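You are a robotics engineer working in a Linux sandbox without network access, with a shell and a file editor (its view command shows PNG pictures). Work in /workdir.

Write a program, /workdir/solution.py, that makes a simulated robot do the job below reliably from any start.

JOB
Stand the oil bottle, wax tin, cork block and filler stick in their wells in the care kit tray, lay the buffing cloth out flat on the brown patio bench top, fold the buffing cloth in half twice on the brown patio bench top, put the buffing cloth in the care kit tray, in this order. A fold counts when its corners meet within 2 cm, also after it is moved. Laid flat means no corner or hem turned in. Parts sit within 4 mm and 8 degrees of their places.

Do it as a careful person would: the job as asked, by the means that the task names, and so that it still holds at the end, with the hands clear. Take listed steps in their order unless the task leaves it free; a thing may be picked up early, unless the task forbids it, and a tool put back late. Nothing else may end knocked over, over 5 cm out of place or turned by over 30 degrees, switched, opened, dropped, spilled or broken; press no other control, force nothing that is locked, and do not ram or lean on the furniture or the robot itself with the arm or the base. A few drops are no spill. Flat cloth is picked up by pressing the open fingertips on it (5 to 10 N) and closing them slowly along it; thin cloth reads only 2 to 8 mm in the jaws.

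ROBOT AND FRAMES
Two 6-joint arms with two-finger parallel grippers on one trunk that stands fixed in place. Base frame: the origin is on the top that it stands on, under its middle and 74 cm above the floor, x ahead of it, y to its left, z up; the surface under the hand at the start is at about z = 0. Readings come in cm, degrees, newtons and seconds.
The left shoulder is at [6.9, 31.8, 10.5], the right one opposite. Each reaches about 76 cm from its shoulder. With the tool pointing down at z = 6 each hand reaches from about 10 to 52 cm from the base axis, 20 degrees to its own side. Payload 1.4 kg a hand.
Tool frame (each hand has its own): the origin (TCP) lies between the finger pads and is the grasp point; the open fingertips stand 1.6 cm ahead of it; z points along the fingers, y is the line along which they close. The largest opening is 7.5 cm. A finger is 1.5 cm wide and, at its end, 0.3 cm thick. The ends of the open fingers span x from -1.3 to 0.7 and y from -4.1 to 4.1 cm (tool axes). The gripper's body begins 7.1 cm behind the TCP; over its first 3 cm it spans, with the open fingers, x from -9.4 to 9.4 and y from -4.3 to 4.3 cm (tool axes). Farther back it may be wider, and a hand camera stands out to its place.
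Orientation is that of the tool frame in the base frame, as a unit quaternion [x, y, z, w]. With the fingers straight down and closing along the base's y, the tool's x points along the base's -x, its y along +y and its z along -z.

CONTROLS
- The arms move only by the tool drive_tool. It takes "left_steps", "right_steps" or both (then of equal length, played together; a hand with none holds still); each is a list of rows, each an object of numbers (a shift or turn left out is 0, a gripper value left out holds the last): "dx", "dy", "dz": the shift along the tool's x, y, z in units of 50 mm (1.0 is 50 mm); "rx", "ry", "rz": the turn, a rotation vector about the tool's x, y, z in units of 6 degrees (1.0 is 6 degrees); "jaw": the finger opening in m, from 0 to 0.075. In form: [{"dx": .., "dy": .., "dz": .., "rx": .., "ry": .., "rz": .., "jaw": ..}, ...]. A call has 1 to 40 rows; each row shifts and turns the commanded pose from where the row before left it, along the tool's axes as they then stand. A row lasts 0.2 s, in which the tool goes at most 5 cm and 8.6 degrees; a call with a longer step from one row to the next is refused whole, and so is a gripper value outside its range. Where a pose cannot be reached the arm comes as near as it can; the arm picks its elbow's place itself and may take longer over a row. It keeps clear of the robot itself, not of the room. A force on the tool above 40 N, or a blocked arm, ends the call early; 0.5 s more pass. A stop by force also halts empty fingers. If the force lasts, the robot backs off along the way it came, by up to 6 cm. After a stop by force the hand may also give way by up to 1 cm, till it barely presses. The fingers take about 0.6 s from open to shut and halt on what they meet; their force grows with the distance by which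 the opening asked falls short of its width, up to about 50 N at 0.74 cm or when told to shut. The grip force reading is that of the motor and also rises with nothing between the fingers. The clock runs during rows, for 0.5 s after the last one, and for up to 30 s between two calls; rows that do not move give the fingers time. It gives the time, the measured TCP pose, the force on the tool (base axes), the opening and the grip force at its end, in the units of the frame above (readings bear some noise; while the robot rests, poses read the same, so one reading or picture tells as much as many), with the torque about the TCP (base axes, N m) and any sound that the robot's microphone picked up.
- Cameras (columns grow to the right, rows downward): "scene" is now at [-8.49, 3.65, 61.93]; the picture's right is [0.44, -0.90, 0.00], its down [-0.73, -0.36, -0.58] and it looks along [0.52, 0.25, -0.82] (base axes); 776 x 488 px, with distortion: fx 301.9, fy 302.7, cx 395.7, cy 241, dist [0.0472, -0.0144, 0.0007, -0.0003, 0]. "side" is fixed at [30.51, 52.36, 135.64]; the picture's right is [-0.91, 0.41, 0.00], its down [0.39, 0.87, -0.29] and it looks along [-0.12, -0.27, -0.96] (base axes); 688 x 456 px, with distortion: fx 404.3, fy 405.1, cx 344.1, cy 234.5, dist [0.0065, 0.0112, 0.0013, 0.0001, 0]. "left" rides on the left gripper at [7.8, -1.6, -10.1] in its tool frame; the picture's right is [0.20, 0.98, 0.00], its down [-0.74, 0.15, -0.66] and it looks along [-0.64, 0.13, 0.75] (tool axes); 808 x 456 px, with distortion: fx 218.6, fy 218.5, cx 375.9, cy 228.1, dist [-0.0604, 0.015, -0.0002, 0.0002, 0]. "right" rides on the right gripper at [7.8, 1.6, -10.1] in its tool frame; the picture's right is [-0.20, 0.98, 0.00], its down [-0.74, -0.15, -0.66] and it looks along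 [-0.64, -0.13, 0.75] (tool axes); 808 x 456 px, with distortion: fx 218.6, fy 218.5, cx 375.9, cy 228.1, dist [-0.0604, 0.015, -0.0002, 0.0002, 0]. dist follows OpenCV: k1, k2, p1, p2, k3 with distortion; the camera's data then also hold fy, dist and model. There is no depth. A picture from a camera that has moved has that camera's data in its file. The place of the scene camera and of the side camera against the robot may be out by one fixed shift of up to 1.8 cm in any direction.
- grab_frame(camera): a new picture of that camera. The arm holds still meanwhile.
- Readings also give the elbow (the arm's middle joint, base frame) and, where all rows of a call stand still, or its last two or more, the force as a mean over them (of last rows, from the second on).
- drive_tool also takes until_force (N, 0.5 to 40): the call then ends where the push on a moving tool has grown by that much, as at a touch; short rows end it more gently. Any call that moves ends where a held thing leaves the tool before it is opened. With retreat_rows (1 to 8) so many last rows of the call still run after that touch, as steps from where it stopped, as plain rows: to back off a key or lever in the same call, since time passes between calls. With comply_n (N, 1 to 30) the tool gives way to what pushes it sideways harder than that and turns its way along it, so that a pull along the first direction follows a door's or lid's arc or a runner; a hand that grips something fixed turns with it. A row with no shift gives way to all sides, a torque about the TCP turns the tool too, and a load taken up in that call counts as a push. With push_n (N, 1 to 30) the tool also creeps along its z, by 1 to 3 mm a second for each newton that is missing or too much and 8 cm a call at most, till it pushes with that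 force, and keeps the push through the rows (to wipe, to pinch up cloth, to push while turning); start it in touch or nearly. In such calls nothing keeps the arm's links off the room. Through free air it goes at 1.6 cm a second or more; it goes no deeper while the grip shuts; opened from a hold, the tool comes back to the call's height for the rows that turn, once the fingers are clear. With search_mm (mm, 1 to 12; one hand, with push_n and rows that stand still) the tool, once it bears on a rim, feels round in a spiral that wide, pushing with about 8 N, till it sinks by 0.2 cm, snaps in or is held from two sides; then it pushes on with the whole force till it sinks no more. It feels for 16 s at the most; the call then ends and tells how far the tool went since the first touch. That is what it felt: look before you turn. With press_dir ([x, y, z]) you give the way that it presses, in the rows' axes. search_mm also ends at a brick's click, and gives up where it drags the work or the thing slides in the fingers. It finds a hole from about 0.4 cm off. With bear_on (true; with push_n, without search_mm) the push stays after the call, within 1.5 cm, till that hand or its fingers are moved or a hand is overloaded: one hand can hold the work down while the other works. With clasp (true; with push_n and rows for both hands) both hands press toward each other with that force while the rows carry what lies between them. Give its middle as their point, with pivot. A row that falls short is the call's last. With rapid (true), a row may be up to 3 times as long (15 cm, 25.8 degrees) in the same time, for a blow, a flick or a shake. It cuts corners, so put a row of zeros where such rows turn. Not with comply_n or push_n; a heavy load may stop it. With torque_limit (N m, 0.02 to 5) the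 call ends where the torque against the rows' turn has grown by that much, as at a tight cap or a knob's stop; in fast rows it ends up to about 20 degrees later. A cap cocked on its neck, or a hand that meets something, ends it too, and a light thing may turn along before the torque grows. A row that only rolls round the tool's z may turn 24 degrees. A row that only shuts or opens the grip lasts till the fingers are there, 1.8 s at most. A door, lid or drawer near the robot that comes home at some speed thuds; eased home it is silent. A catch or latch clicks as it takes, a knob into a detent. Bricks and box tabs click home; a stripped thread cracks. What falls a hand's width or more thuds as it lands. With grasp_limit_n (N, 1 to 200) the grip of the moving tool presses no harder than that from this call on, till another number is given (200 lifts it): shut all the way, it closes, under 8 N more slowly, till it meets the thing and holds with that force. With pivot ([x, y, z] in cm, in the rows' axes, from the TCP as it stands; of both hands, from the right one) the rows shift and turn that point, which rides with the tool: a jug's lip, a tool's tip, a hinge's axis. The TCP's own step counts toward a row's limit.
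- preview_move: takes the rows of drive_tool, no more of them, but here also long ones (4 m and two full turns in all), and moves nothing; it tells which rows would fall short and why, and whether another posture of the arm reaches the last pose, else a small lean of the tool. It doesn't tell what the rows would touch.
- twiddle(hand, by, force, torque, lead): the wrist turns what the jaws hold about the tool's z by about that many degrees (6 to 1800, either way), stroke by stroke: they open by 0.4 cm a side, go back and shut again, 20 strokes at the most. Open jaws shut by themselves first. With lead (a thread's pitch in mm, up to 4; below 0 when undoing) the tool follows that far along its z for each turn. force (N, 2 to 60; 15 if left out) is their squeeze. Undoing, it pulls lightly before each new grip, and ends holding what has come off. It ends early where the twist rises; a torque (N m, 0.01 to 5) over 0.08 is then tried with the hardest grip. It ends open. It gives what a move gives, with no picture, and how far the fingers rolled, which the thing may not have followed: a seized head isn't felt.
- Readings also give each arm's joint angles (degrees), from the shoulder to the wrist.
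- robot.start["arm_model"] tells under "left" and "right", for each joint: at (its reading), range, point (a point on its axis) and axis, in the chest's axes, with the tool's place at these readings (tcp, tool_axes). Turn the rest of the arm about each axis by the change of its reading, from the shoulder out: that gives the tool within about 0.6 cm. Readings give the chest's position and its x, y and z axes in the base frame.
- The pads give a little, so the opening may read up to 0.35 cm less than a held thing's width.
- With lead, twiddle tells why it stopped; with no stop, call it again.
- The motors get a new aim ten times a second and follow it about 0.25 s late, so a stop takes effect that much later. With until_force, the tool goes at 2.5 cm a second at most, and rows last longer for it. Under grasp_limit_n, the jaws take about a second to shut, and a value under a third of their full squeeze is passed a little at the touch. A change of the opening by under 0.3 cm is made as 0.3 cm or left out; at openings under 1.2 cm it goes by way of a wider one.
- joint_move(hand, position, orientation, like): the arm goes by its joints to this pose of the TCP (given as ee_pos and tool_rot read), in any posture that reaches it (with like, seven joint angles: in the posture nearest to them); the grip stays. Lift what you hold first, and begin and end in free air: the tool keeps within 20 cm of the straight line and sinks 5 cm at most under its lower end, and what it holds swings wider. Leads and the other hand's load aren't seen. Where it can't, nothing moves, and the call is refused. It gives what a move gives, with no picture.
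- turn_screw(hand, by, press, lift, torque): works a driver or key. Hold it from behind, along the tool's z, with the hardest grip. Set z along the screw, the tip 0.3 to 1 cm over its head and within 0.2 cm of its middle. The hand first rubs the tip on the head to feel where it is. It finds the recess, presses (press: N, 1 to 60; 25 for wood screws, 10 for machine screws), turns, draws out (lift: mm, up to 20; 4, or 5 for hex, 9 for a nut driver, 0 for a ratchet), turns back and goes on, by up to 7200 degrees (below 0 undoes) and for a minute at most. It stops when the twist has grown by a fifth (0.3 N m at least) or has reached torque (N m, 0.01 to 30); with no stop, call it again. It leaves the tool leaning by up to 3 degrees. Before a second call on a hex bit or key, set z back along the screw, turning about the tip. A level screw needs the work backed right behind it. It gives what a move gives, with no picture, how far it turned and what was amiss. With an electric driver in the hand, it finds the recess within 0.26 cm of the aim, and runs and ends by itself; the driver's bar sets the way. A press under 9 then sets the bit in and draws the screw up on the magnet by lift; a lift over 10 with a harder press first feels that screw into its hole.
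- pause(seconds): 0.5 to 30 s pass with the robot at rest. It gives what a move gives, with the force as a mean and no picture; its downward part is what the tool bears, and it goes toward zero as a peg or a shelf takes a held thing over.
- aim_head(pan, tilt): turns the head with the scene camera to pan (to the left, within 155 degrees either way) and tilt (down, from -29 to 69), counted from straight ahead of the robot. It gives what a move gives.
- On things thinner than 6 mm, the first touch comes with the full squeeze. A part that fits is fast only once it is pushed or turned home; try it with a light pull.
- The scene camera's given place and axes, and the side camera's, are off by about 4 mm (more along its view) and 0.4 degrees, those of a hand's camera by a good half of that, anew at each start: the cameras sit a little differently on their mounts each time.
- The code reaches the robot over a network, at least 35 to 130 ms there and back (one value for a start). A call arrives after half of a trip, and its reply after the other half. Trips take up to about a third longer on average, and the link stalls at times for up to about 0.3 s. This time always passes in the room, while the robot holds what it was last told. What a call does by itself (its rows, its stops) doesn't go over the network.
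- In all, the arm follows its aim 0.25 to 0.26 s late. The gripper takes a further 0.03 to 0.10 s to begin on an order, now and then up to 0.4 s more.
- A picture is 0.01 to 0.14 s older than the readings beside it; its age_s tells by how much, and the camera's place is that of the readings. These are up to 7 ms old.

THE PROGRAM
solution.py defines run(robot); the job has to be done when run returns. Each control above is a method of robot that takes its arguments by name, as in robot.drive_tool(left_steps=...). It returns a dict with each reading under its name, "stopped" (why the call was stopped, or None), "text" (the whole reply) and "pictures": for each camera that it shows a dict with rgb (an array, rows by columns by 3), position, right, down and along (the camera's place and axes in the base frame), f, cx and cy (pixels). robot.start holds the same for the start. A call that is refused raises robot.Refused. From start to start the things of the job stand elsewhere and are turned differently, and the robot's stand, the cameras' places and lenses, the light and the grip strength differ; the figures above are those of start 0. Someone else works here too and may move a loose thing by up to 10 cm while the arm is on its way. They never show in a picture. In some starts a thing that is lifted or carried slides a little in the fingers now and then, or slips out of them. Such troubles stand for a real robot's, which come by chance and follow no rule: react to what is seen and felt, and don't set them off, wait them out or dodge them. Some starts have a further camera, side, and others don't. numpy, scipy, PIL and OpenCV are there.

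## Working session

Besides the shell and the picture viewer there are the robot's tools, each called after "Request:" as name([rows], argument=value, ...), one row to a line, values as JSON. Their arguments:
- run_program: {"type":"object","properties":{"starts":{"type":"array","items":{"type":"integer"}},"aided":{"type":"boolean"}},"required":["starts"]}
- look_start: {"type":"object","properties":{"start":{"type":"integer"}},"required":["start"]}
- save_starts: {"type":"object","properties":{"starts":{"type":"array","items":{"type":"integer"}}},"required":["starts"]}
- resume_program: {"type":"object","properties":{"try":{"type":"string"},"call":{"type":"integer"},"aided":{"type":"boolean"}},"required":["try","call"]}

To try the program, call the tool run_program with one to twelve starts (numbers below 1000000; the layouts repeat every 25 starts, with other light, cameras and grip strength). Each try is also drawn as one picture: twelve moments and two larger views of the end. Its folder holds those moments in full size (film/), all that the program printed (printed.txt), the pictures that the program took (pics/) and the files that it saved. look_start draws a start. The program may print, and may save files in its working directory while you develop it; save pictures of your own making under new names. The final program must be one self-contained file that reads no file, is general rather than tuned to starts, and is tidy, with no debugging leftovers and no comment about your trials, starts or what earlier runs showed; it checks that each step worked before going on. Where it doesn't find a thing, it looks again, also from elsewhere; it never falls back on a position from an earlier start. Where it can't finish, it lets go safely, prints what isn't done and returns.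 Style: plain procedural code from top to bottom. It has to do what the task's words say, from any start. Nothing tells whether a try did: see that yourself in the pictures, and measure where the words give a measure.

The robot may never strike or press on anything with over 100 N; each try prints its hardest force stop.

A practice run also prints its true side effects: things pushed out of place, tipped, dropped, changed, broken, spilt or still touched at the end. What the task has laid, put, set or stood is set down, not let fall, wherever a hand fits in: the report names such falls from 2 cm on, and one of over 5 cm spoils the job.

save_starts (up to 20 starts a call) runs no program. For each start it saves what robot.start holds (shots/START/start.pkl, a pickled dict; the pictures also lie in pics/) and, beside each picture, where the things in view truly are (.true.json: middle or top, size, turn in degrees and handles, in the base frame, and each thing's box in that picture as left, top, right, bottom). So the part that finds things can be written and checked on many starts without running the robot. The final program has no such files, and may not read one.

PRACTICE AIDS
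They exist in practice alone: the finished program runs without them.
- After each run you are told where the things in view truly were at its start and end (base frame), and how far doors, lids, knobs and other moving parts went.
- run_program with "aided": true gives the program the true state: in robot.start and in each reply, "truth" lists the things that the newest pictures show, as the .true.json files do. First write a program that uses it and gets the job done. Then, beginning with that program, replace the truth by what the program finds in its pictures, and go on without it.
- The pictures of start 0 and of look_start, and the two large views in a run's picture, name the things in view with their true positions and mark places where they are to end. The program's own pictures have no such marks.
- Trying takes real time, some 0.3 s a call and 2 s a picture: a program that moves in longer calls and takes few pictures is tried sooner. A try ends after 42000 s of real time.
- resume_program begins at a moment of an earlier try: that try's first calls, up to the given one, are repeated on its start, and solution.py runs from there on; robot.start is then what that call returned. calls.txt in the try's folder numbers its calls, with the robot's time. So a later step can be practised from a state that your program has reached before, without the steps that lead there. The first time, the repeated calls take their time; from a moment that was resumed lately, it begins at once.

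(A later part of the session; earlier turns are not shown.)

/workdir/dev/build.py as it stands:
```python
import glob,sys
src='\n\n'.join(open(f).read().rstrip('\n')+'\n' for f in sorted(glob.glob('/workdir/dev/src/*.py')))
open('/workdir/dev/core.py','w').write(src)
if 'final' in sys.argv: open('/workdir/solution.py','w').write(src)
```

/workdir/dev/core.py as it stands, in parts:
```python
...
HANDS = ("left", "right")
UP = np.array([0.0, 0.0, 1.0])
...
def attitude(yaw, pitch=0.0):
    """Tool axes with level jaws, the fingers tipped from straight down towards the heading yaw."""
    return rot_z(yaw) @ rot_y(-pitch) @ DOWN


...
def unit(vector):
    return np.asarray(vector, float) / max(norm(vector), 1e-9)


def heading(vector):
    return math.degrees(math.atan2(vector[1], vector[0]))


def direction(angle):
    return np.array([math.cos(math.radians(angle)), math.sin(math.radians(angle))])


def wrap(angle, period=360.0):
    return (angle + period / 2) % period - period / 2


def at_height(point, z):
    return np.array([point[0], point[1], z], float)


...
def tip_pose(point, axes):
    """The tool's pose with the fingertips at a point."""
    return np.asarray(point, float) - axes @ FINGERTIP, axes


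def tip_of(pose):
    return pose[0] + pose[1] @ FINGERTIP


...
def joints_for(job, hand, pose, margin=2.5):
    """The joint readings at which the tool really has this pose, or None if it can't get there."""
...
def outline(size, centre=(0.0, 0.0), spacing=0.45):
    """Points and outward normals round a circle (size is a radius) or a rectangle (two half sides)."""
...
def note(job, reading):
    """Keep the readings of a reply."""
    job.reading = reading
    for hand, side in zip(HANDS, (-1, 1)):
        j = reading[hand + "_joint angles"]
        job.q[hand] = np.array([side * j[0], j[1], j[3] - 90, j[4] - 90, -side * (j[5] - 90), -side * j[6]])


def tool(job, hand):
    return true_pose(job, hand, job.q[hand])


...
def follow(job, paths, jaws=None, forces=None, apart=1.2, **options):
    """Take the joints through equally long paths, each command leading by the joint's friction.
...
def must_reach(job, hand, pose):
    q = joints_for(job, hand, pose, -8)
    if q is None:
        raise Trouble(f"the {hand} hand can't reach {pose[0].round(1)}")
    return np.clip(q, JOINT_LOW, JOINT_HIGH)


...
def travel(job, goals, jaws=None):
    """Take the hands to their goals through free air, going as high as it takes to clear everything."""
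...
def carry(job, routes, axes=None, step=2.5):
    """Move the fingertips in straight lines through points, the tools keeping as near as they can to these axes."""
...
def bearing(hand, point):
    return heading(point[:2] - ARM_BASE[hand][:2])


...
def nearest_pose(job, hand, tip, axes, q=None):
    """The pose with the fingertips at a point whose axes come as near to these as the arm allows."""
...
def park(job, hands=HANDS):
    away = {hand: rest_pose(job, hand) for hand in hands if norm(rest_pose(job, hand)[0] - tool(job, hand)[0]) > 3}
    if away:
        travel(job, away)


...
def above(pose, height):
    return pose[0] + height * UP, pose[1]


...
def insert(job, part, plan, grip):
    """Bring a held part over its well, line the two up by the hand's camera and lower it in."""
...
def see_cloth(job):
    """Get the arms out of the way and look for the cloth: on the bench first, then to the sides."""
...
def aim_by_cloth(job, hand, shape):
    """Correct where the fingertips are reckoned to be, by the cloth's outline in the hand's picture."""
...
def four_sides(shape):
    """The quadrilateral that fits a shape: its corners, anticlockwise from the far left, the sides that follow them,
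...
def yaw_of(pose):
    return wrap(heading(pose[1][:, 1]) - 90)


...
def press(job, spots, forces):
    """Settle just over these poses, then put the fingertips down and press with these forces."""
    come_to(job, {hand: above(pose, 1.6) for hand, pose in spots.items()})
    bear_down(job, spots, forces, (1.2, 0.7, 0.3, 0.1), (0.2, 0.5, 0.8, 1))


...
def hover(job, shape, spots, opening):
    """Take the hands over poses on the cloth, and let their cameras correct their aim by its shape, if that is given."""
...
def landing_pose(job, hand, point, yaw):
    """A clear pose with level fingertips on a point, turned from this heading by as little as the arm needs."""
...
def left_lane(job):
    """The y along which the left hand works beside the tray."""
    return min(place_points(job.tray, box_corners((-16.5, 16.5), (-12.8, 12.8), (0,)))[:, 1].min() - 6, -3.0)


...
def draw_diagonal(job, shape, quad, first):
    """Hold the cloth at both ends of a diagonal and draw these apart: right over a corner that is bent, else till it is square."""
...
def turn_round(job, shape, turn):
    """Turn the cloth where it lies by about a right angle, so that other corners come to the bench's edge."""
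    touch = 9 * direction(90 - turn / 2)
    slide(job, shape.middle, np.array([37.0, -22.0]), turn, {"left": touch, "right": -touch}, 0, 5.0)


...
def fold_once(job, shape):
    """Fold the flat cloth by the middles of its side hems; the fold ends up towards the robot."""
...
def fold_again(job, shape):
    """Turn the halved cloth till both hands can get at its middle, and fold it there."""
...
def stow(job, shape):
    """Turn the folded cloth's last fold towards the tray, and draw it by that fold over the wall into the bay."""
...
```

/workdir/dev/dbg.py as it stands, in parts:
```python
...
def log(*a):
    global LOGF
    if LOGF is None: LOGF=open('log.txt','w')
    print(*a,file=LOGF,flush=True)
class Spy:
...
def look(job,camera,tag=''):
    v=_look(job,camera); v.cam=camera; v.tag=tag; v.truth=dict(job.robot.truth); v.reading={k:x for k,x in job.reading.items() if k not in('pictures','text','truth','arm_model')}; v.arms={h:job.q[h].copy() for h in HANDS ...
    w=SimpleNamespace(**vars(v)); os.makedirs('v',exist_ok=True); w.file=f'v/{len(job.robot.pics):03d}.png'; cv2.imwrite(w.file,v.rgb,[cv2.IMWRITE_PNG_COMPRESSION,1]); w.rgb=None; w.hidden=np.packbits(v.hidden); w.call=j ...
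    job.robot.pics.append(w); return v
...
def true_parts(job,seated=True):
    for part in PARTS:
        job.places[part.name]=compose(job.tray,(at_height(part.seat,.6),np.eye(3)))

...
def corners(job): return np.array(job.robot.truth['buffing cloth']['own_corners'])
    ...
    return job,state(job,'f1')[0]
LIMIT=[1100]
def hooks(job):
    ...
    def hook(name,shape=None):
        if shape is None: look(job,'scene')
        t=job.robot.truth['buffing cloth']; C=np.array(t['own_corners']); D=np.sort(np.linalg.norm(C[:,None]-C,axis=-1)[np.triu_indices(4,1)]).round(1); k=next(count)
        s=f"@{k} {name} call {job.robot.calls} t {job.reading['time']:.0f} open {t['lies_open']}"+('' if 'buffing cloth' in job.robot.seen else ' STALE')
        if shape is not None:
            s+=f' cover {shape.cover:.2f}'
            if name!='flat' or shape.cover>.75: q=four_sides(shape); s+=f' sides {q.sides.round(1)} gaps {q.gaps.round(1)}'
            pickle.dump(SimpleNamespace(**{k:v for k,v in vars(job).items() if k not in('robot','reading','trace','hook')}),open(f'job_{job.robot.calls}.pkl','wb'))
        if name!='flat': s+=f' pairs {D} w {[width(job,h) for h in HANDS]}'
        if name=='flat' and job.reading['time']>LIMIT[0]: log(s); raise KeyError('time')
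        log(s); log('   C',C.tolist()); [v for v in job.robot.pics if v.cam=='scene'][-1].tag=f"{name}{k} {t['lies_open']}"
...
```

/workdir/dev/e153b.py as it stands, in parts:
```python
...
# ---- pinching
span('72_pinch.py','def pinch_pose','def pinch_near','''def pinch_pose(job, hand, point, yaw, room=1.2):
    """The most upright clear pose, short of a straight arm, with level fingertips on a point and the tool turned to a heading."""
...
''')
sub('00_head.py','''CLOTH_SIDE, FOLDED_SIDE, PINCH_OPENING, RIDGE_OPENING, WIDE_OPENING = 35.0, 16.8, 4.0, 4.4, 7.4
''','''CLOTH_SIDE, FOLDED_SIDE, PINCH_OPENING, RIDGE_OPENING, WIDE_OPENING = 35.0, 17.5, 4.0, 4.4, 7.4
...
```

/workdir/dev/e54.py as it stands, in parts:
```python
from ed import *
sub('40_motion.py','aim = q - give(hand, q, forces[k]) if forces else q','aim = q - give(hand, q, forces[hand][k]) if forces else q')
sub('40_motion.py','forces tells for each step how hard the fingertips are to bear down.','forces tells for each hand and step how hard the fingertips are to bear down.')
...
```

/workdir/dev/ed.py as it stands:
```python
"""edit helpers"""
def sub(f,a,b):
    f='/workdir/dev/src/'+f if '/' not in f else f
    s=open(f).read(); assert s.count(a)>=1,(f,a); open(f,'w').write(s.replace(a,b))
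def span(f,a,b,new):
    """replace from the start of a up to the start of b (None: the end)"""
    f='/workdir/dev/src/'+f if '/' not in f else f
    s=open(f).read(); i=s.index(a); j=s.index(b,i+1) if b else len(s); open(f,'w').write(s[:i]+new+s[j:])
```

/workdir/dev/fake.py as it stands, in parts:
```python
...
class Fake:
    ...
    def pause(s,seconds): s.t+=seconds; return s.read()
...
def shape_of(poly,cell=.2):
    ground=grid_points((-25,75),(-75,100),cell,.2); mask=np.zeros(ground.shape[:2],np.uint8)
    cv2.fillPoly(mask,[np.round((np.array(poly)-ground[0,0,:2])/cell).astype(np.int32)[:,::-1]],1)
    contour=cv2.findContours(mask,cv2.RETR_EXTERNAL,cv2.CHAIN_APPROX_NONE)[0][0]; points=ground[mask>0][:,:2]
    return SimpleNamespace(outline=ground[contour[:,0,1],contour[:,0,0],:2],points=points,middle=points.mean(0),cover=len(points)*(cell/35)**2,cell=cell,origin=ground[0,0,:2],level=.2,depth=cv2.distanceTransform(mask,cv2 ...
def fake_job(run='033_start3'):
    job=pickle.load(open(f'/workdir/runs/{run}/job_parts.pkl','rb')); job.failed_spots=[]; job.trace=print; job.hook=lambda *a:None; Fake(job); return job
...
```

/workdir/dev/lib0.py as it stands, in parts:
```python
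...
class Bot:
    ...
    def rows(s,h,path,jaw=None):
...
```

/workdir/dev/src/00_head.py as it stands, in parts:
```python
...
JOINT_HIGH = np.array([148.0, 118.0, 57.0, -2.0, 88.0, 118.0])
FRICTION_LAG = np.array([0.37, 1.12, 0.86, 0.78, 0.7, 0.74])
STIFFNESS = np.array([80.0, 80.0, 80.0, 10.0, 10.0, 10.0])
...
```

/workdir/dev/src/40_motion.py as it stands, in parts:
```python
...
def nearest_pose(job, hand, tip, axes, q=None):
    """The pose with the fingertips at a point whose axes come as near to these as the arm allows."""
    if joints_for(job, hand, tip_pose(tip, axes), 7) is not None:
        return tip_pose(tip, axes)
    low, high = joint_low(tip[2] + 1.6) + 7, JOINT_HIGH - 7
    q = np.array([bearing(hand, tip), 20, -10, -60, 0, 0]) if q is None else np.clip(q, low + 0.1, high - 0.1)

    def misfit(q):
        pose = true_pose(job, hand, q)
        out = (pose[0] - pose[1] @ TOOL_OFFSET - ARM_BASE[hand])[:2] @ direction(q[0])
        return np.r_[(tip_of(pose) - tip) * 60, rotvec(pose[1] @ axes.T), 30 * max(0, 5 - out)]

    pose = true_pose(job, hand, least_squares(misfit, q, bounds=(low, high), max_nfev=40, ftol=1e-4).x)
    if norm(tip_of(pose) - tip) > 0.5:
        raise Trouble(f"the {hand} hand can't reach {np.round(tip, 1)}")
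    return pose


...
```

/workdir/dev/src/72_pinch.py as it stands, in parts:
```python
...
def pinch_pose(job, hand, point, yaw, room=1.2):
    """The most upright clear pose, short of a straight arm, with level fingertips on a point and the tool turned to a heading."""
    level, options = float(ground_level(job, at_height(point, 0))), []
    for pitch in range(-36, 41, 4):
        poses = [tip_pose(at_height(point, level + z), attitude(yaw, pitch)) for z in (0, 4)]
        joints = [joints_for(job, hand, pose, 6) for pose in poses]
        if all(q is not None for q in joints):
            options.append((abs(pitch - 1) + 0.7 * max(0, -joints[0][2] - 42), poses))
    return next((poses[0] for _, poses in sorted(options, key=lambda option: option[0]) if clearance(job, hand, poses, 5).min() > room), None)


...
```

```bash
cd /workdir/dev && cat > t109.py <<'EOF'
from fake import *
import traceback
def rect(c,a,l,b): return [np.array(c)+sx*b/2*direction(a)+sy*l/2*direction(a+90) for sx,sy in ((1,1),(-1,1),(-1,-1),(1,-1))]
core.look=lambda *a,**k:None
for tray in ((27.5,12),(32.5,12),(32.5,17),(32.5,22)):
    job=fake_job(); job.aim={h:np.zeros(3) for h in HANDS}; job.edge=tray[0]+29.5; job.robot.Refused=KeyError; job.tray=(np.array([*tray,0.]),np.eye(3)); true_parts(job); job.trace=lambda *a:None; dbg.log=lambda *a:None
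    lane=left_lane(job); print('TRAY',tray,lane); f=job.robot
    S=[shape_of(rect((34,lane-15.5),0,35,17.5)),shape_of(rect((37,-21),-65,35,17.5)),shape_of(rect((33,-19),0,17.5,17.5)),shape_of(rect((tray[0]-4,tray[1]-25.8),5,17.5,17.5)),shape_of(rect((tray[0]-4,tray[1]),0,17.5,17.5))]
    if tray[0]<30: S.insert(0,shape_of(rect((34,lane-15),0,35,35)))
    def see(job): park(job); return S.pop(0)
    core.see_cloth=see; core.width=lambda job,h:max(.4,job.reading[h+'_width']); core.look_towards=lambda *a:SimpleNamespace(rgb=np.zeros((9,9,3),np.uint8)); core.follow_tray=lambda *a:0; core.cloth_shape=lambda *a:S.pop(0)
    def rep(n):
        R=np.concatenate(f.rows); print(' ',n,'calls',len(f.rows),'t',round(f.t),'gap',R[:,6].min().round(1),'clear',R[:,7:9].min(0).round(1),'tilt',R[:,9:].max(0).round(),R[R[:,7].argmin(),:3],R[R[:,8].argmin(),3:6]); f.rows.clear()
    def step(n,fn):
        try: park(job); r=fn(); rep(n); return r
        except Exception: print(n,traceback.format_exc()[-500:])
    flat=shape_of(rect((38.5,lane-15.5),3,35,35)); q=four_sides(flat)
    for first in (0,1):
        step('pull',lambda:core.draw_diagonal(job,flat,q,first))
    q.gaps[:]=2
    for first in (0,1):
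        step('stroke',lambda:core.draw_diagonal(job,flat,q,first))
    for t in (-85,85): step('turn',lambda:core.turn_round(job,flat,t))
    s=step('fold1',lambda:core.fold_once(job,flat)); s=step('fold2',lambda:core.fold_again(job,s)); job.trace=print; step('stow',lambda:core.stow(job,s))
EOF
timeout 550 python3 t109.py
```

```text
TRAY (27.5, 12) -6.800000000000001
  pull calls 5 t 13 gap 26.5 clear [1.6 4.2] tilt [42. 29.] [50.44 -7.48 -1.59] [ 25.33 -36.96  -0.17]
  pull calls 6 t 34 gap 5.3 clear [3.7 3.8] tilt [40. 30.] [50.84 -7.11  7.95] [ 52.79 -35.47  -0.74]
  stroke calls 12 t 64 gap 5.7 clear [-0.9  2.3] tilt [42. 30.] [48.77 -6.24 -4.46] [ 21.8  -40.85  -0.1 ]
  stroke calls 12 t 94 gap 5.3 clear [2.7 2.3] tilt [42. 30.] [19.9  -5.48 -0.38] [ 51.85 -35.14  -2.2 ]
turn ^^^^^^^^^^^^^^^^^^^^^^^^^^^^^^^^^^^^^^^^^^^^^^^^^^^^^^
  File "/workdir/dev/core.py", line 697, in glide
    follow(job, {hand: [must_reach(job, hand, blend(route[leg], route[leg + 1], mark - leg)) for leg, mark in places]
                        ~~~~~~~~~~^^^^^^^^^^^^^^^^^^^^^^^^^^^^^^^^^^^^^^^^^^^^^^^^^^^^^^^^^^
  File "/workdir/dev/core.py", line 687, in must_reach
    raise Trouble(f"the {hand} hand can't reach {pose[0].round(1)}")
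core.Trouble: the left hand can't reach [ 32.4 -15.5   3.6]

turn ^^^^^^^^^^^^^^^^^^^^^^^^^^^^^^^^^^^^^^^^^^^^^^^^^^^^^^
  File "/workdir/dev/core.py", line 697, in glide
    follow(job, {hand: [must_reach(job, hand, blend(route[leg], route[leg + 1], mark - leg)) for leg, mark in places]
                        ~~~~~~~~~~^^^^^^^^^^^^^^^^^^^^^^^^^^^^^^^^^^^^^^^^^^^^^^^^^^^^^^^^^^
  File "/workdir/dev/core.py", line 687, in must_reach
    raise Trouble(f"the {hand} hand can't reach {pose[0].round(1)}")
core.Trouble: the left hand can't reach [ 44.1 -15.1   3.4]

fold1 ^^^^^^^^^^^^^^^^^^^^^^^^^^^^^^^^^^^^^^^^^^^^^^^^^^^^^^
  File "/workdir/dev/core.py", line 697, in glide
    follow(job, {hand: [must_reach(job, hand, blend(route[leg], route[leg + 1], mark - leg)) for leg, mark in places]
                        ~~~~~~~~~~^^^^^^^^^^^^^^^^^^^^^^^^^^^^^^^^^^^^^^^^^^^^^^^^^^^^^^^^^^
  File "/workdir/dev/core.py", line 687, in must_reach
    raise Trouble(f"the {hand} hand can't reach {pose[0].round(1)}")
core.Trouble: the left hand can't reach [ 29.1 -12.4   3.3]

fold2  line 2103, in fold_again
    fold, hems, angle = facing_side(shape, 180)
                        ~~~~~~~~~~~^^^^^^^^^^^^
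  File "/workdir/dev/core.py", line 1958, in facing_side
    corners = four_sides(shape).corners
              ~~~~~~~~~~^^^^^^^
  File "/workdir/dev/core.py", line 1568, in four_sides
    centre, size, angle = cv2.minAreaRect(shape.outline.astype(np.float32))
                                          ^^^^^^^^^^^^^
AttributeError: 'NoneType' object has no attribute 'outline'

  stow calls 41 t 243 gap 5.1 clear [0.9 3.6] tilt [42. 30.] [22.89 -5.41 -1.72] [ 36.58 -20.78  -0.99]
TRAY (32.5, 12) -6.800000000000001
  pull calls 5 t 13 gap 25.4 clear [1.6 4.2] tilt [41. 29.] [50.47 -7.56 -1.55] [ 25.33 -36.96   4.83]
  pull calls 6 t 33 gap 5.3 clear [2.4 3.8] tilt [39. 30.] [50.84 -7.15  4.64] [ 52.79 -35.47  -0.74]
  stroke calls 12 t 63 gap 5.8 clear [-0.9  2.3] tilt [41. 30.] [48.89 -6.43 -4.35] [ 21.8  -40.85  -0.1 ]
  stroke calls 12 t 93 gap 5.3 clear [2.7 2.3] tilt [41. 30.] [19.9  -5.48 -0.38] [ 51.85 -35.14  -2.2 ]
turn ^^^^^^^^^^^^^^^^^^^^^^^^^^^^^^^^^^^^^^^^^^^^^^^^^^^^^^
  File "/workdir/dev/core.py", line 697, in glide
    follow(job, {hand: [must_reach(job, hand, blend(route[leg], route[leg + 1], mark - leg)) for leg, mark in places]
                        ~~~~~~~~~~^^^^^^^^^^^^^^^^^^^^^^^^^^^^^^^^^^^^^^^^^^^^^^^^^^^^^^^^^^
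  File "/workdir/dev/core.py", line 687, in must_reach
    raise Trouble(f"the {hand} hand can't reach {pose[0].round(1)}")
core.Trouble: the left hand can't reach [ 32.4 -15.5   3.6]

turn ^^^^^^^^^^^^^^^^^^^^^^^^^^^^^^^^^^^^^^^^^^^^^^^^^^^^^^
  File "/workdir/dev/core.py", line 697, in glide
    follow(job, {hand: [must_reach(job, hand, blend(route[leg], route[leg + 1], mark - leg)) for leg, mark in places]
                        ~~~~~~~~~~^^^^^^^^^^^^^^^^^^^^^^^^^^^^^^^^^^^^^^^^^^^^^^^^^^^^^^^^^^
  File "/workdir/dev/core.py", line 687, in must_reach
    raise Trouble(f"the {hand} hand can't reach {pose[0].round(1)}")
core.Trouble: the left hand can't reach [ 44.1 -15.1   3.4]

  fold1 calls 18 t 168 gap 4.4 clear [1.6 3.1] tilt [62. 37.] [54.26 -7.68  9.86] [ 38.19 -37.49  -1.4 ]
  fold2 calls 27 t 245 gap 8.5 clear [-4.7 -5. ] tilt [71. 67.] [28.98 -6.44 -8.91] [ 41.89 -30.72  -7.34]
  stow calls 16 t 290 gap 18.9 clear [0.9 3.7] tilt [30. 30.] [27.84 -5.48 -1.88] [ 32.52 -18.79  -0.86]
TRAY (32.5, 17) -3.0
  pull calls 5 t 13 gap 26.4 clear [0.9 3.3] tilt [34. 29.] [50.88 -3.39 -1.34] [ 25.34 -33.16  -0.16]
  pull calls 6 t 32 gap 6.1 clear [2.6 3.3] tilt [30. 30.] [53.28  2.22  9.82] [ 25.38 -33.17   5.51]
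  stroke calls 12 t 61 gap 6.6 clear [0.2 1.4] tilt [34. 30.] [49.07 -2.75 -3.8 ] [ 23.36 -35.34   2.41]
  stroke calls 12 t 90 gap 6.1 clear [2.8 2.4] tilt [34. 30.] [24.08 -5.64 -1.73] [ 51.85 -31.41  -2.18]
turn ^^^^^^^^^^^^^^^^^^^^^^^^^^^^^^^^^^^^^^^^^^^^^^^^^^^^^^
  File "/workdir/dev/core.py", line 697, in glide
    follow(job, {hand: [must_reach(job, hand, blend(route[leg], route[leg + 1], mark - leg)) for leg, mark in places]
                        ~~~~~~~~~~^^^^^^^^^^^^^^^^^^^^^^^^^^^^^^^^^^^^^^^^^^^^^^^^^^^^^^^^^^
  File "/workdir/dev/core.py", line 687, in must_reach
    raise Trouble(f"the {hand} hand can't reach {pose[0].round(1)}")
core.Trouble: the left hand can't reach [ 32.4 -11.7   3.6]

turn ^^^^^^^^^^^^^^^^^^^^^^^^^^^^^^^^^^^^^^^^^^^^^^^^^^^^^^
  File "/workdir/dev/core.py", line 697, in glide
    follow(job, {hand: [must_reach(job, hand, blend(route[leg], route[leg + 1], mark - leg)) for leg, mark in places]
                        ~~~~~~~~~~^^^^^^^^^^^^^^^^^^^^^^^^^^^^^^^^^^^^^^^^^^^^^^^^^^^^^^^^^^
  File "/workdir/dev/core.py", line 687, in must_reach
    raise Trouble(f"the {hand} hand can't reach {pose[0].round(1)}")
core.Trouble: the left hand can't reach [ 44.2 -11.5   3.5]

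  fold1 calls 18 t 163 gap 3.8 clear [2.2 3.1] tilt [58. 37.] [37.25 -2.14 -2.16] [ 38.24 -33.82  -1.34]
  fold2 calls 27 t 239 gap 9.2 clear [-4.7 -5. ] tilt [71. 67.] [28.97 -6.44 -8.91] [ 41.89 -30.72  -7.34]
  stow calls 16 t 284 gap 23.3 clear [1.  3.5] tilt [30. 30.] [27.81 -0.55 -1.57] [28.53 -9.42 -0.96]
TRAY (32.5, 22) -3.0
  pull calls 5 t 13 gap 26.4 clear [2.4 3.3] tilt [31. 29.] [50.88 -3.39 -1.34] [ 25.34 -33.16  -0.16]
  pull calls 6 t 32 gap 6.1 clear [2.7 3.3] tilt [30. 30.] [40.38 13.56 13.88] [ 25.38 -33.17   5.51]
  stroke calls 12 t 61 gap 6.6 clear [0.2 1.4] tilt [31. 30.] [49.07 -2.75 -3.8 ] [ 23.36 -35.34   2.41]
  stroke calls 12 t 90 gap 6.1 clear [2.7 2.4] tilt [31. 30.] [40.38 13.56 13.88] [ 51.85 -31.41  -2.18]
turn ^^^^^^^^^^^^^^^^^^^^^^^^^^^^^^^^^^^^^^^^^^^^^^^^^^^^^^
  File "/workdir/dev/core.py", line 697, in glide
    follow(job, {hand: [must_reach(job, hand, blend(route[leg], route[leg + 1], mark - leg)) for leg, mark in places]
                        ~~~~~~~~~~^^^^^^^^^^^^^^^^^^^^^^^^^^^^^^^^^^^^^^^^^^^^^^^^^^^^^^^^^^
  File "/workdir/dev/core.py", line 687, in must_reach
    raise Trouble(f"the {hand} hand can't reach {pose[0].round(1)}")
core.Trouble: the left hand can't reach [ 32.4 -11.7   3.6]

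turn ^^^^^^^^^^^^^^^^^^^^^^^^^^^^^^^^^^^^^^^^^^^^^^^^^^^^^^
  File "/workdir/dev/core.py", line 697, in glide
    follow(job, {hand: [must_reach(job, hand, blend(route[leg], route[leg + 1], mark - leg)) for leg, mark in places]
                        ~~~~~~~~~~^^^^^^^^^^^^^^^^^^^^^^^^^^^^^^^^^^^^^^^^^^^^^^^^^^^^^^^^^^
  File "/workdir/dev/core.py", line 687, in must_reach
    raise Trouble(f"the {hand} hand can't reach {pose[0].round(1)}")
core.Trouble: the left hand can't reach [ 44.2 -11.5   3.5]

  fold1 calls 18 t 163 gap 3.8 clear [2.2 3.1] tilt [58. 37.] [37.25 -2.14 -2.16] [ 38.24 -33.82  -1.34]
  fold2 calls 27 t 239 gap 9.7 clear [-4.7 -5. ] tilt [71. 67.] [28.97 -6.44 -8.91] [ 41.89 -30.72  -7.34]
  stow calls 16 t 284 gap 27.9 clear [1.1 3.3] tilt [30. 30.] [27.8   4.37 -1.3 ] [28.58 -4.45 -1.15]
```

```bash
cd /workdir/dev && cat > e153c.py <<'EOF'
from ed import *
sub('40_motion.py','''    """The pose with the fingertips at a point whose axes come as near to these as the arm allows."""
    if joints_for(job, hand, tip_pose(tip, axes), 7) is not None:
        return tip_pose(tip, axes)
''','''    """The pose with the fingertips at a point whose axes come as near to these as the arm allows without going straight."""
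    exact = joints_for(job, hand, tip_pose(tip, axes), 7)
    if exact is not None and exact[2] > STRETCHED:
        return tip_pose(tip, axes)
''')
sub('40_motion.py','30 * max(0, 5 - out)]','30 * max(0, 5 - out), 2 * max(0, STRETCHED - q[2])]')
sub('72_pinch.py','0.7 * max(0, -joints[0][2] - 42)','max(0, STRETCHED - joints[0][2])')
sub('00_head.py','''FRICTION_LAG =''','''STRETCHED = -46.0
FRICTION_LAG =''')
EOF
python3 e153c.py && python3 build.py && timeout 550 python3 t109.py
```

```text
TRAY (27.5, 12) -6.800000000000001
  pull calls 5 t 13 gap 26.5 clear [1.6 4.2] tilt [45. 29.] [50.43 -7.49 -1.59] [ 25.33 -36.96  -0.17]
  pull calls 6 t 34 gap 5.3 clear [3.5 3.8] tilt [42. 30.] [52.63 -3.11 13.81] [ 52.79 -35.47  -0.74]
  stroke calls 12 t 63 gap 5.7 clear [-0.9  2.3] tilt [45. 30.] [48.77 -6.24 -4.46] [ 21.8  -40.86  -0.1 ]
  stroke calls 12 t 94 gap 5.3 clear [2.7 2.3] tilt [44. 30.] [19.9  -5.48 -0.38] [ 51.85 -35.14  -2.2 ]
  turn calls 6 t 117 gap 5.4 clear [0.7 3.5] tilt [30. 30.] [ 42.48 -13.01  -2.97] [ 44.19 -29.05  -1.1 ]
  turn calls 6 t 142 gap 6.2 clear [0.4 3.6] tilt [41. 30.] [ 42.97 -13.74  -3.15] [ 43.62 -29.28  -1.07]
  fold1 calls 20 t 207 gap 4.7 clear [2.2 3.4] tilt [57. 31.] [33.64 -5.16 -2.16] [ 32.97 -37.18  -1.11]
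  fold2 calls 27 t 282 gap 9.2 clear [-4.7 -5. ] tilt [65. 67.] [28.97 -6.44 -8.91] [ 41.89 -30.72  -7.34]
  stow calls 16 t 328 gap 16.8 clear [0.9 3.7] tilt [30. 30.] [22.89 -5.41 -1.72] [ 32.43 -18.81  -0.86]
TRAY (32.5, 12) -6.800000000000001
  pull calls 5 t 13 gap 25.4 clear [1.6 4.2] tilt [43. 29.] [50.47 -7.56 -1.55] [ 25.33 -36.96   4.83]
  pull calls 6 t 33 gap 5.3 clear [2.1 3.8] tilt [41. 30.] [50.84 -7.14  4.68] [ 52.79 -35.47  -0.74]
  stroke calls 12 t 63 gap 5.8 clear [-0.9  2.3] tilt [43. 30.] [48.89 -6.43 -4.35] [ 21.8  -40.85  -0.1 ]
  stroke calls 12 t 93 gap 5.3 clear [2.7 2.3] tilt [45. 30.] [19.9  -5.48 -0.38] [ 51.85 -35.14  -2.2 ]
  turn calls 6 t 117 gap 4.8 clear [0.7 3.5] tilt [30. 30.] [ 42.48 -13.01  -2.97] [ 44.19 -29.05  -1.1 ]
  turn calls 6 t 141 gap 6.2 clear [0.4 3.6] tilt [39. 30.] [ 42.97 -13.74  -3.15] [ 43.62 -29.28  -1.07]
  fold1 calls 14 t 186 gap 5.9 clear [1.  3.1] tilt [64. 39.] [54.04 -7.52  9.66] [ 38.19 -37.49  -1.4 ]
  fold2 calls 27 t 263 gap 8.9 clear [-4.7 -5. ] tilt [73. 67.] [28.98 -6.44 -8.91] [ 41.89 -30.72  -7.34]
  stow calls 16 t 308 gap 18.9 clear [0.9 3.7] tilt [30. 30.] [27.84 -5.48 -1.88] [ 32.52 -18.79  -0.86]
TRAY (32.5, 17) -3.0
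  pull calls 5 t 13 gap 26.4 clear [0.9 3.3] tilt [36. 29.] [50.88 -3.39 -1.34] [ 25.34 -33.16  -0.16]
  pull calls 6 t 32 gap 6.1 clear [3.  3.3] tilt [34. 30.] [39.06 10.39 13.13] [ 25.34 -33.16   5.15]
  stroke calls 12 t 61 gap 6.5 clear [0.2 1.4] tilt [36. 30.] [49.07 -2.75 -3.8 ] [ 23.36 -35.34  -0.09]
  stroke calls 12 t 90 gap 6.1 clear [2.8 2.4] tilt [36. 30.] [24.08 -5.64 -1.73] [ 51.85 -31.41  -2.18]
  turn calls 6 t 113 gap 3.4 clear [0.6 3.5] tilt [30. 30.] [ 42.27 -13.1   -3.05] [ 44.21 -25.33  -1.11]
  turn calls 6 t 137 gap 4.7 clear [1.1 3.6] tilt [31. 30.] [ 42.92 -10.47  -2.75] [ 43.6  -29.27  -1.08]
  fold1 calls 14 t 182 gap 4.3 clear [2.2 3.1] tilt [60. 39.] [37.25 -2.14 -2.16] [ 38.24 -33.82  -1.34]
  fold2 calls 27 t 259 gap 9.2 clear [-4.7 -5. ] tilt [73. 67.] [28.97 -6.44 -8.91] [ 41.89 -30.72  -7.34]
  stow calls 16 t 304 gap 23.3 clear [1.  3.5] tilt [30. 30.] [27.81 -0.55 -1.57] [28.53 -9.42 -0.96]
TRAY (32.5, 22) -3.0
  pull calls 5 t 13 gap 26.4 clear [2.4 3.3] tilt [34. 29.] [50.88 -3.39 -1.34] [ 25.34 -33.16  -0.16]
  pull calls 6 t 32 gap 6.1 clear [2.7 3.3] tilt [32. 30.] [40.31 13.38 13.84] [ 25.38 -33.17   5.51]
  stroke calls 12 t 60 gap 6.5 clear [0.2 1.4] tilt [34. 30.] [49.07 -2.75 -3.8 ] [ 23.36 -35.34  -0.09]
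  stroke calls 12 t 90 gap 6.1 clear [2.7 2.4] tilt [34. 30.] [40.31 13.38 13.84] [ 51.85 -31.41  -2.18]
  turn calls 6 t 113 gap 3.4 clear [0.6 3.5] tilt [30. 30.] [ 42.27 -13.1   -3.05] [ 44.21 -25.33  -1.11]
  turn calls 6 t 137 gap 4.7 clear [1.1 3.6] tilt [31. 30.] [ 42.92 -10.47  -2.75] [ 43.6  -29.27  -1.08]
  fold1 calls 14 t 182 gap 3.9 clear [2.2 3.1] tilt [60. 39.] [37.25 -2.14 -2.16] [ 38.24 -33.82  -1.34]
  fold2 calls 27 t 258 gap 9.9 clear [-4.7 -5. ] tilt [73. 67.] [28.97 -6.44 -8.91] [ 41.89 -30.72  -7.34]
  stow calls 16 t 303 gap 27.9 clear [1.1 3.3] tilt [30. 30.] [27.8   4.37 -1.3 ] [28.58 -4.45 -1.15]
```

```bash
cd /workdir/dev && cat > x_all.py <<'EOF'
import sys; sys.path.insert(0,'/workdir/dev')
from dbg import *
from x_fix import *
@guarded
def run(robot,box):
    B=core.begin
    def begin(r): job=B(r); box.append(job); hooks(job); return job
    core.begin=begin; core.print=log
    S=core.stand_in_well
    def stand(job,part): S(job,part); log('DONE',part.name,job.reading['time'],robot.calls)
    core.stand_in_well=stand
    patch()
    core.run(robot); log('END',box[0].reading['time'],robot.calls)
EOF
cat > x_fix.py <<'EOF'
from dbg import *
def corner_views(job,shape,tag):
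    q=four_sides(shape); c=q.corners[3]
    for k,(d,z,yaw,pitch) in enumerate((((-1,1),3.5,20,-10),((-5,-4),2.5,75,25))):
        travel(job,{'right':nearest_pose(job,'right',at_height(c+d,z),attitude(yaw,pitch),job.q['right'])},{'right':7.5}); note(job,job.robot.pause(seconds=.5)); look(job,'right',f'{tag}{k}')
def square(job,shape,k,to=17.5,F=3.):
    """k=0: push the far side in, k=1: the right side"""
    q=four_sides(shape); c=q.corners; u=[unit(c[0]+c[3]-c[1]-c[2]),unit(c[2]+c[3]-c[0]-c[1])]; d,s=u[k],u[1-k]
    near=shape.outline[(shape.outline-c[3])@s>-4]; out=(near@d).max(); base=(c[2]@d,c[0]@d)[k]
    s0=c[3]-1.2*s; s0=s0+d*(out+1.2-s0@d); length=out+1.2-base-to
    sp={'right':landing_pose(job,'right',s0,wrap(heading(d)+90,180) if k else heading(d)+90),'left':landing_pose(job,'left',c[1]+2.5*u[0]+(8,4)[k]*u[1]+(0,6)[k]*u[0],bearing('left',c[1]))}
    log('push',k,s0,'extent',round(out-base,1),'length',round(length,1),'yaw',round(yaw_of(sp['right'])))
    hover(job,shape,sp,0); press(job,sp,{'left':7.,'right':F}); goal=s0-d*length
    for extra in np.arange(.5,length+3,.5):
        if (tip_of(tool(job,'right'))[:2]-goal)@d<.1: break
        follow(job,{'right':[must_reach(job,'right',(sp['right'][0]-at_height(d*extra,-.1),sp['right'][1]))]},forces={'right':[F]})
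    log('   tip',tip_of(tool(job,'right')),'goal',goal,extra); job.hook('pushed')
    carry(job,{'right':[tip_of(tool(job,'right'))+at_height(.7*d,1),tip_of(tool(job,'right'))+at_height(d,5)]},step=1)
    carry(job,{'left':[tip_of(tool(job,'left'))+5*UP]},step=2); shape=see_cloth(job); job.hook('squared',shape); return shape
def patch():
    F=core.fold_again
    def fold_again(job,shape):
        shape=F(job,shape)
        try:
            corner_views(job,shape,'corner')
            for k in (0,1): shape=square(job,shape,k)
            corner_views(job,shape,'after')
        except Trouble as t: log('TROUBLE fix',t); shape=see_cloth(job)
        return shape
    core.fold_again=fold_again
EOF
cat > t110.py <<'EOF'
from fake import *
import x_fix
def rect(c,a,l,b): return [np.array(c)+sx*b/2*direction(a)+sy*l/2*direction(a+90) for sx,sy in ((1,1),(-1,1),(-1,-1),(1,-1))]
x_fix.look=lambda *a,**k:None; x_fix.log=print
for tray in ((27.5,12),(32.5,17)):
    job=fake_job(); job.aim={h:np.zeros(3) for h in HANDS}; job.edge=tray[0]+29.5; job.robot.Refused=KeyError; job.tray=(np.array([*tray,0.]),np.eye(3)); true_parts(job)
    s=shape_of(rect((36,-21),2,18.5,18.8)); x_fix.see_cloth=lambda job:(park(job),s)[1]; park(job)
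    x_fix.corner_views(job,s,'c'); x_fix.square(job,s,0); x_fix.square(job,s,1); R=np.concatenate(job.robot.rows); print('gap',R[:,6].min().round(1),'clear',R[:,7:9].min(0).round(1))
EOF
python3 t110.py; sed -i 's/^LIMIT=\[1100\]/LIMIT=[1200]/' dbg.py; sed -i "s/if name!='flat' or shape.cover>.75: q=four_sides(shape); s+=f' sides {q.sides.round(1)} gaps {q.gaps.round(1)}'/if name!='flat' or shape.cover>.8: q=four_sides(shape); s+=f' sides {q.sides.round(1)} gaps {q.gaps.round(1)}'+(f' shear {q.shear:.1f}' if shape.cover>.8 else '')/" dbg.py; grep -n "shear" dbg.py | cut -c1-80
```

```text
push 0 [ 47.03 -28.74] extent 18.9 length 2.6 yaw 92
150:            if name!='flat' or shape.cover>.8: q=four_sides(shape); s+=f' siTraceback (most recent call last):
  File "/workdir/dev/t110.py", line 8, in <module>
    x_fix.corner_views(job,s,'c'); x_fix.square(job,s,0); x_fix.square(job,s,1); R=np.concatenate(job.robot.rows); print('gap',R[:,6].min().round(1),'clear',R[:,7:9].min(0).round(1))
                                   ~~~~~~~~~~~~^^^^^^^^^
  File "/workdir/dev/x_fix.py", line 13, in square
    hover(job,shape,sp,0); press(job,sp,{'left':7.,'right':F}); goal=s0-d*length
    ~~~~~^^^^^^^^^^^^^^^^
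  File "/workdir/dev/core.py", line 1682, in hover
    travel(job, {hand: above(pose, 4) for hand, pose in spots.items()}, dict.fromkeys(spots, opening))
    ~~~~~~^^^^^^^^^^^^^^^^^^^^^^^^^^^^^^^^^^^^^^^^^^^^^^^^^^^^^^^^^^^^^^^^^^^^^^^^^^^^^^^^^^^^^^^^^^^^
  File "/workdir/dev/core.py", line 746, in travel
    travel(job, {hand: goals[hand]}, jaws and {hand: jaws[hand]})
    ~~~~~~^^^^^^^^^^^^^^^^^^^^^^^^^^^^^^^^^^^^^^^^^^^^^^^^^^^^^^^
  File "/workdir/dev/core.py", line 748, in travel
    follow(job, paths, jaws)
    ~~~~~~^^^^^^^^^^^^^^^^^^
  File "/workdir/dev/core.py", line 657, in follow
    raise Trouble("the arms would meet")
core.Trouble: the arms would meet
```

```bash
cd /workdir/dev && python3 - <<'EOF'
from ed import *
f='/workdir/dev/x_fix.py'
sub(f,"'left':landing_pose(job,'left',c[1]+2.5*u[0]+(8,4)[k]*u[1]+(0,6)[k]*u[0],bearing('left',c[1]))}","'left':tip_pose(at_height(c[1]+6.5*u[0]+5*u[1],0),attitude(-75,30))}")
sub(f,"hover(job,shape,sp,0); press","travel(job,{h:above(p,4) for h,p in sp.items()},{'left':7.5,'right':0}); note(job,job.robot.pause(seconds=.5)); aim_by_cloth(job,'right',shape); press")
EOF
sed -i 's/^x_fix.look=/x_fix.aim_by_cloth=lambda *a:0; x_fix.look=/' t110.py; python3 t110.py
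```

```text
push 0 [ 47.03 -28.74] extent 18.9 length 2.6 yaw 92
  press {'left': 7.0, 'right': 3.0} (array([-0.4,  0.2, -0.7]), [0, 0, 0]) (array([-1.5,  2.6, -3.7]), [0, 0, 0])
   tip [ 44.11 -28.67  -0.66] goal [ 44.43 -28.83] 3.0
push 1 [ 44.63 -31.32] extent 18.7 length 2.4 yaw 2
  press {'left': 7.0, 'right': 3.0} (array([-0. , -0. , -0.6]), [0, 0, 0]) (array([-1.5,  2.6, -3.7]), [0, 0, 0])
   tip [ 44.5  -28.86  -0.63] goal [ 44.53 -28.91] 3.0
gap 1.3 clear [0.  3.9]
push 0 [ 47.03 -28.74] extent 18.9 length 2.6 yaw 92
  press {'left': 7.0, 'right': 3.0} (array([-0.4,  0.2, -0.7]), [0, 0, 0]) (array([-1.5,  2.6, -3.7]), [0, 0, 0])
   tip [ 44.11 -28.67  -0.66] goal [ 44.43 -28.83] 3.0
push 1 [ 44.63 -31.32] extent 18.7 length 2.4 yaw 2
  press {'left': 7.0, 'right': 3.0} (array([-0. , -0. , -0.6]), [0, 0, 0]) (array([-1.5,  2.6, -3.7]), [0, 0, 0])
   tip [ 44.5  -28.86  -0.63] goal [ 44.53 -28.91] 3.0
gap 1.3 clear [0.  3.9]
```

```bash
cd /workdir/dev && sed -i 's/6.5\*u\[0\]+5\*u\[1\]/6.5*u[0]+3.2*u[1]/' x_fix.py && python3 t110.py | grep gap && cp x_all.py ../solution.py && cp -r src src_bak_153
```

```text
gap 2.5 clear [-0.2  3.9]
gap 2.5 clear [0.2 3.9]
```

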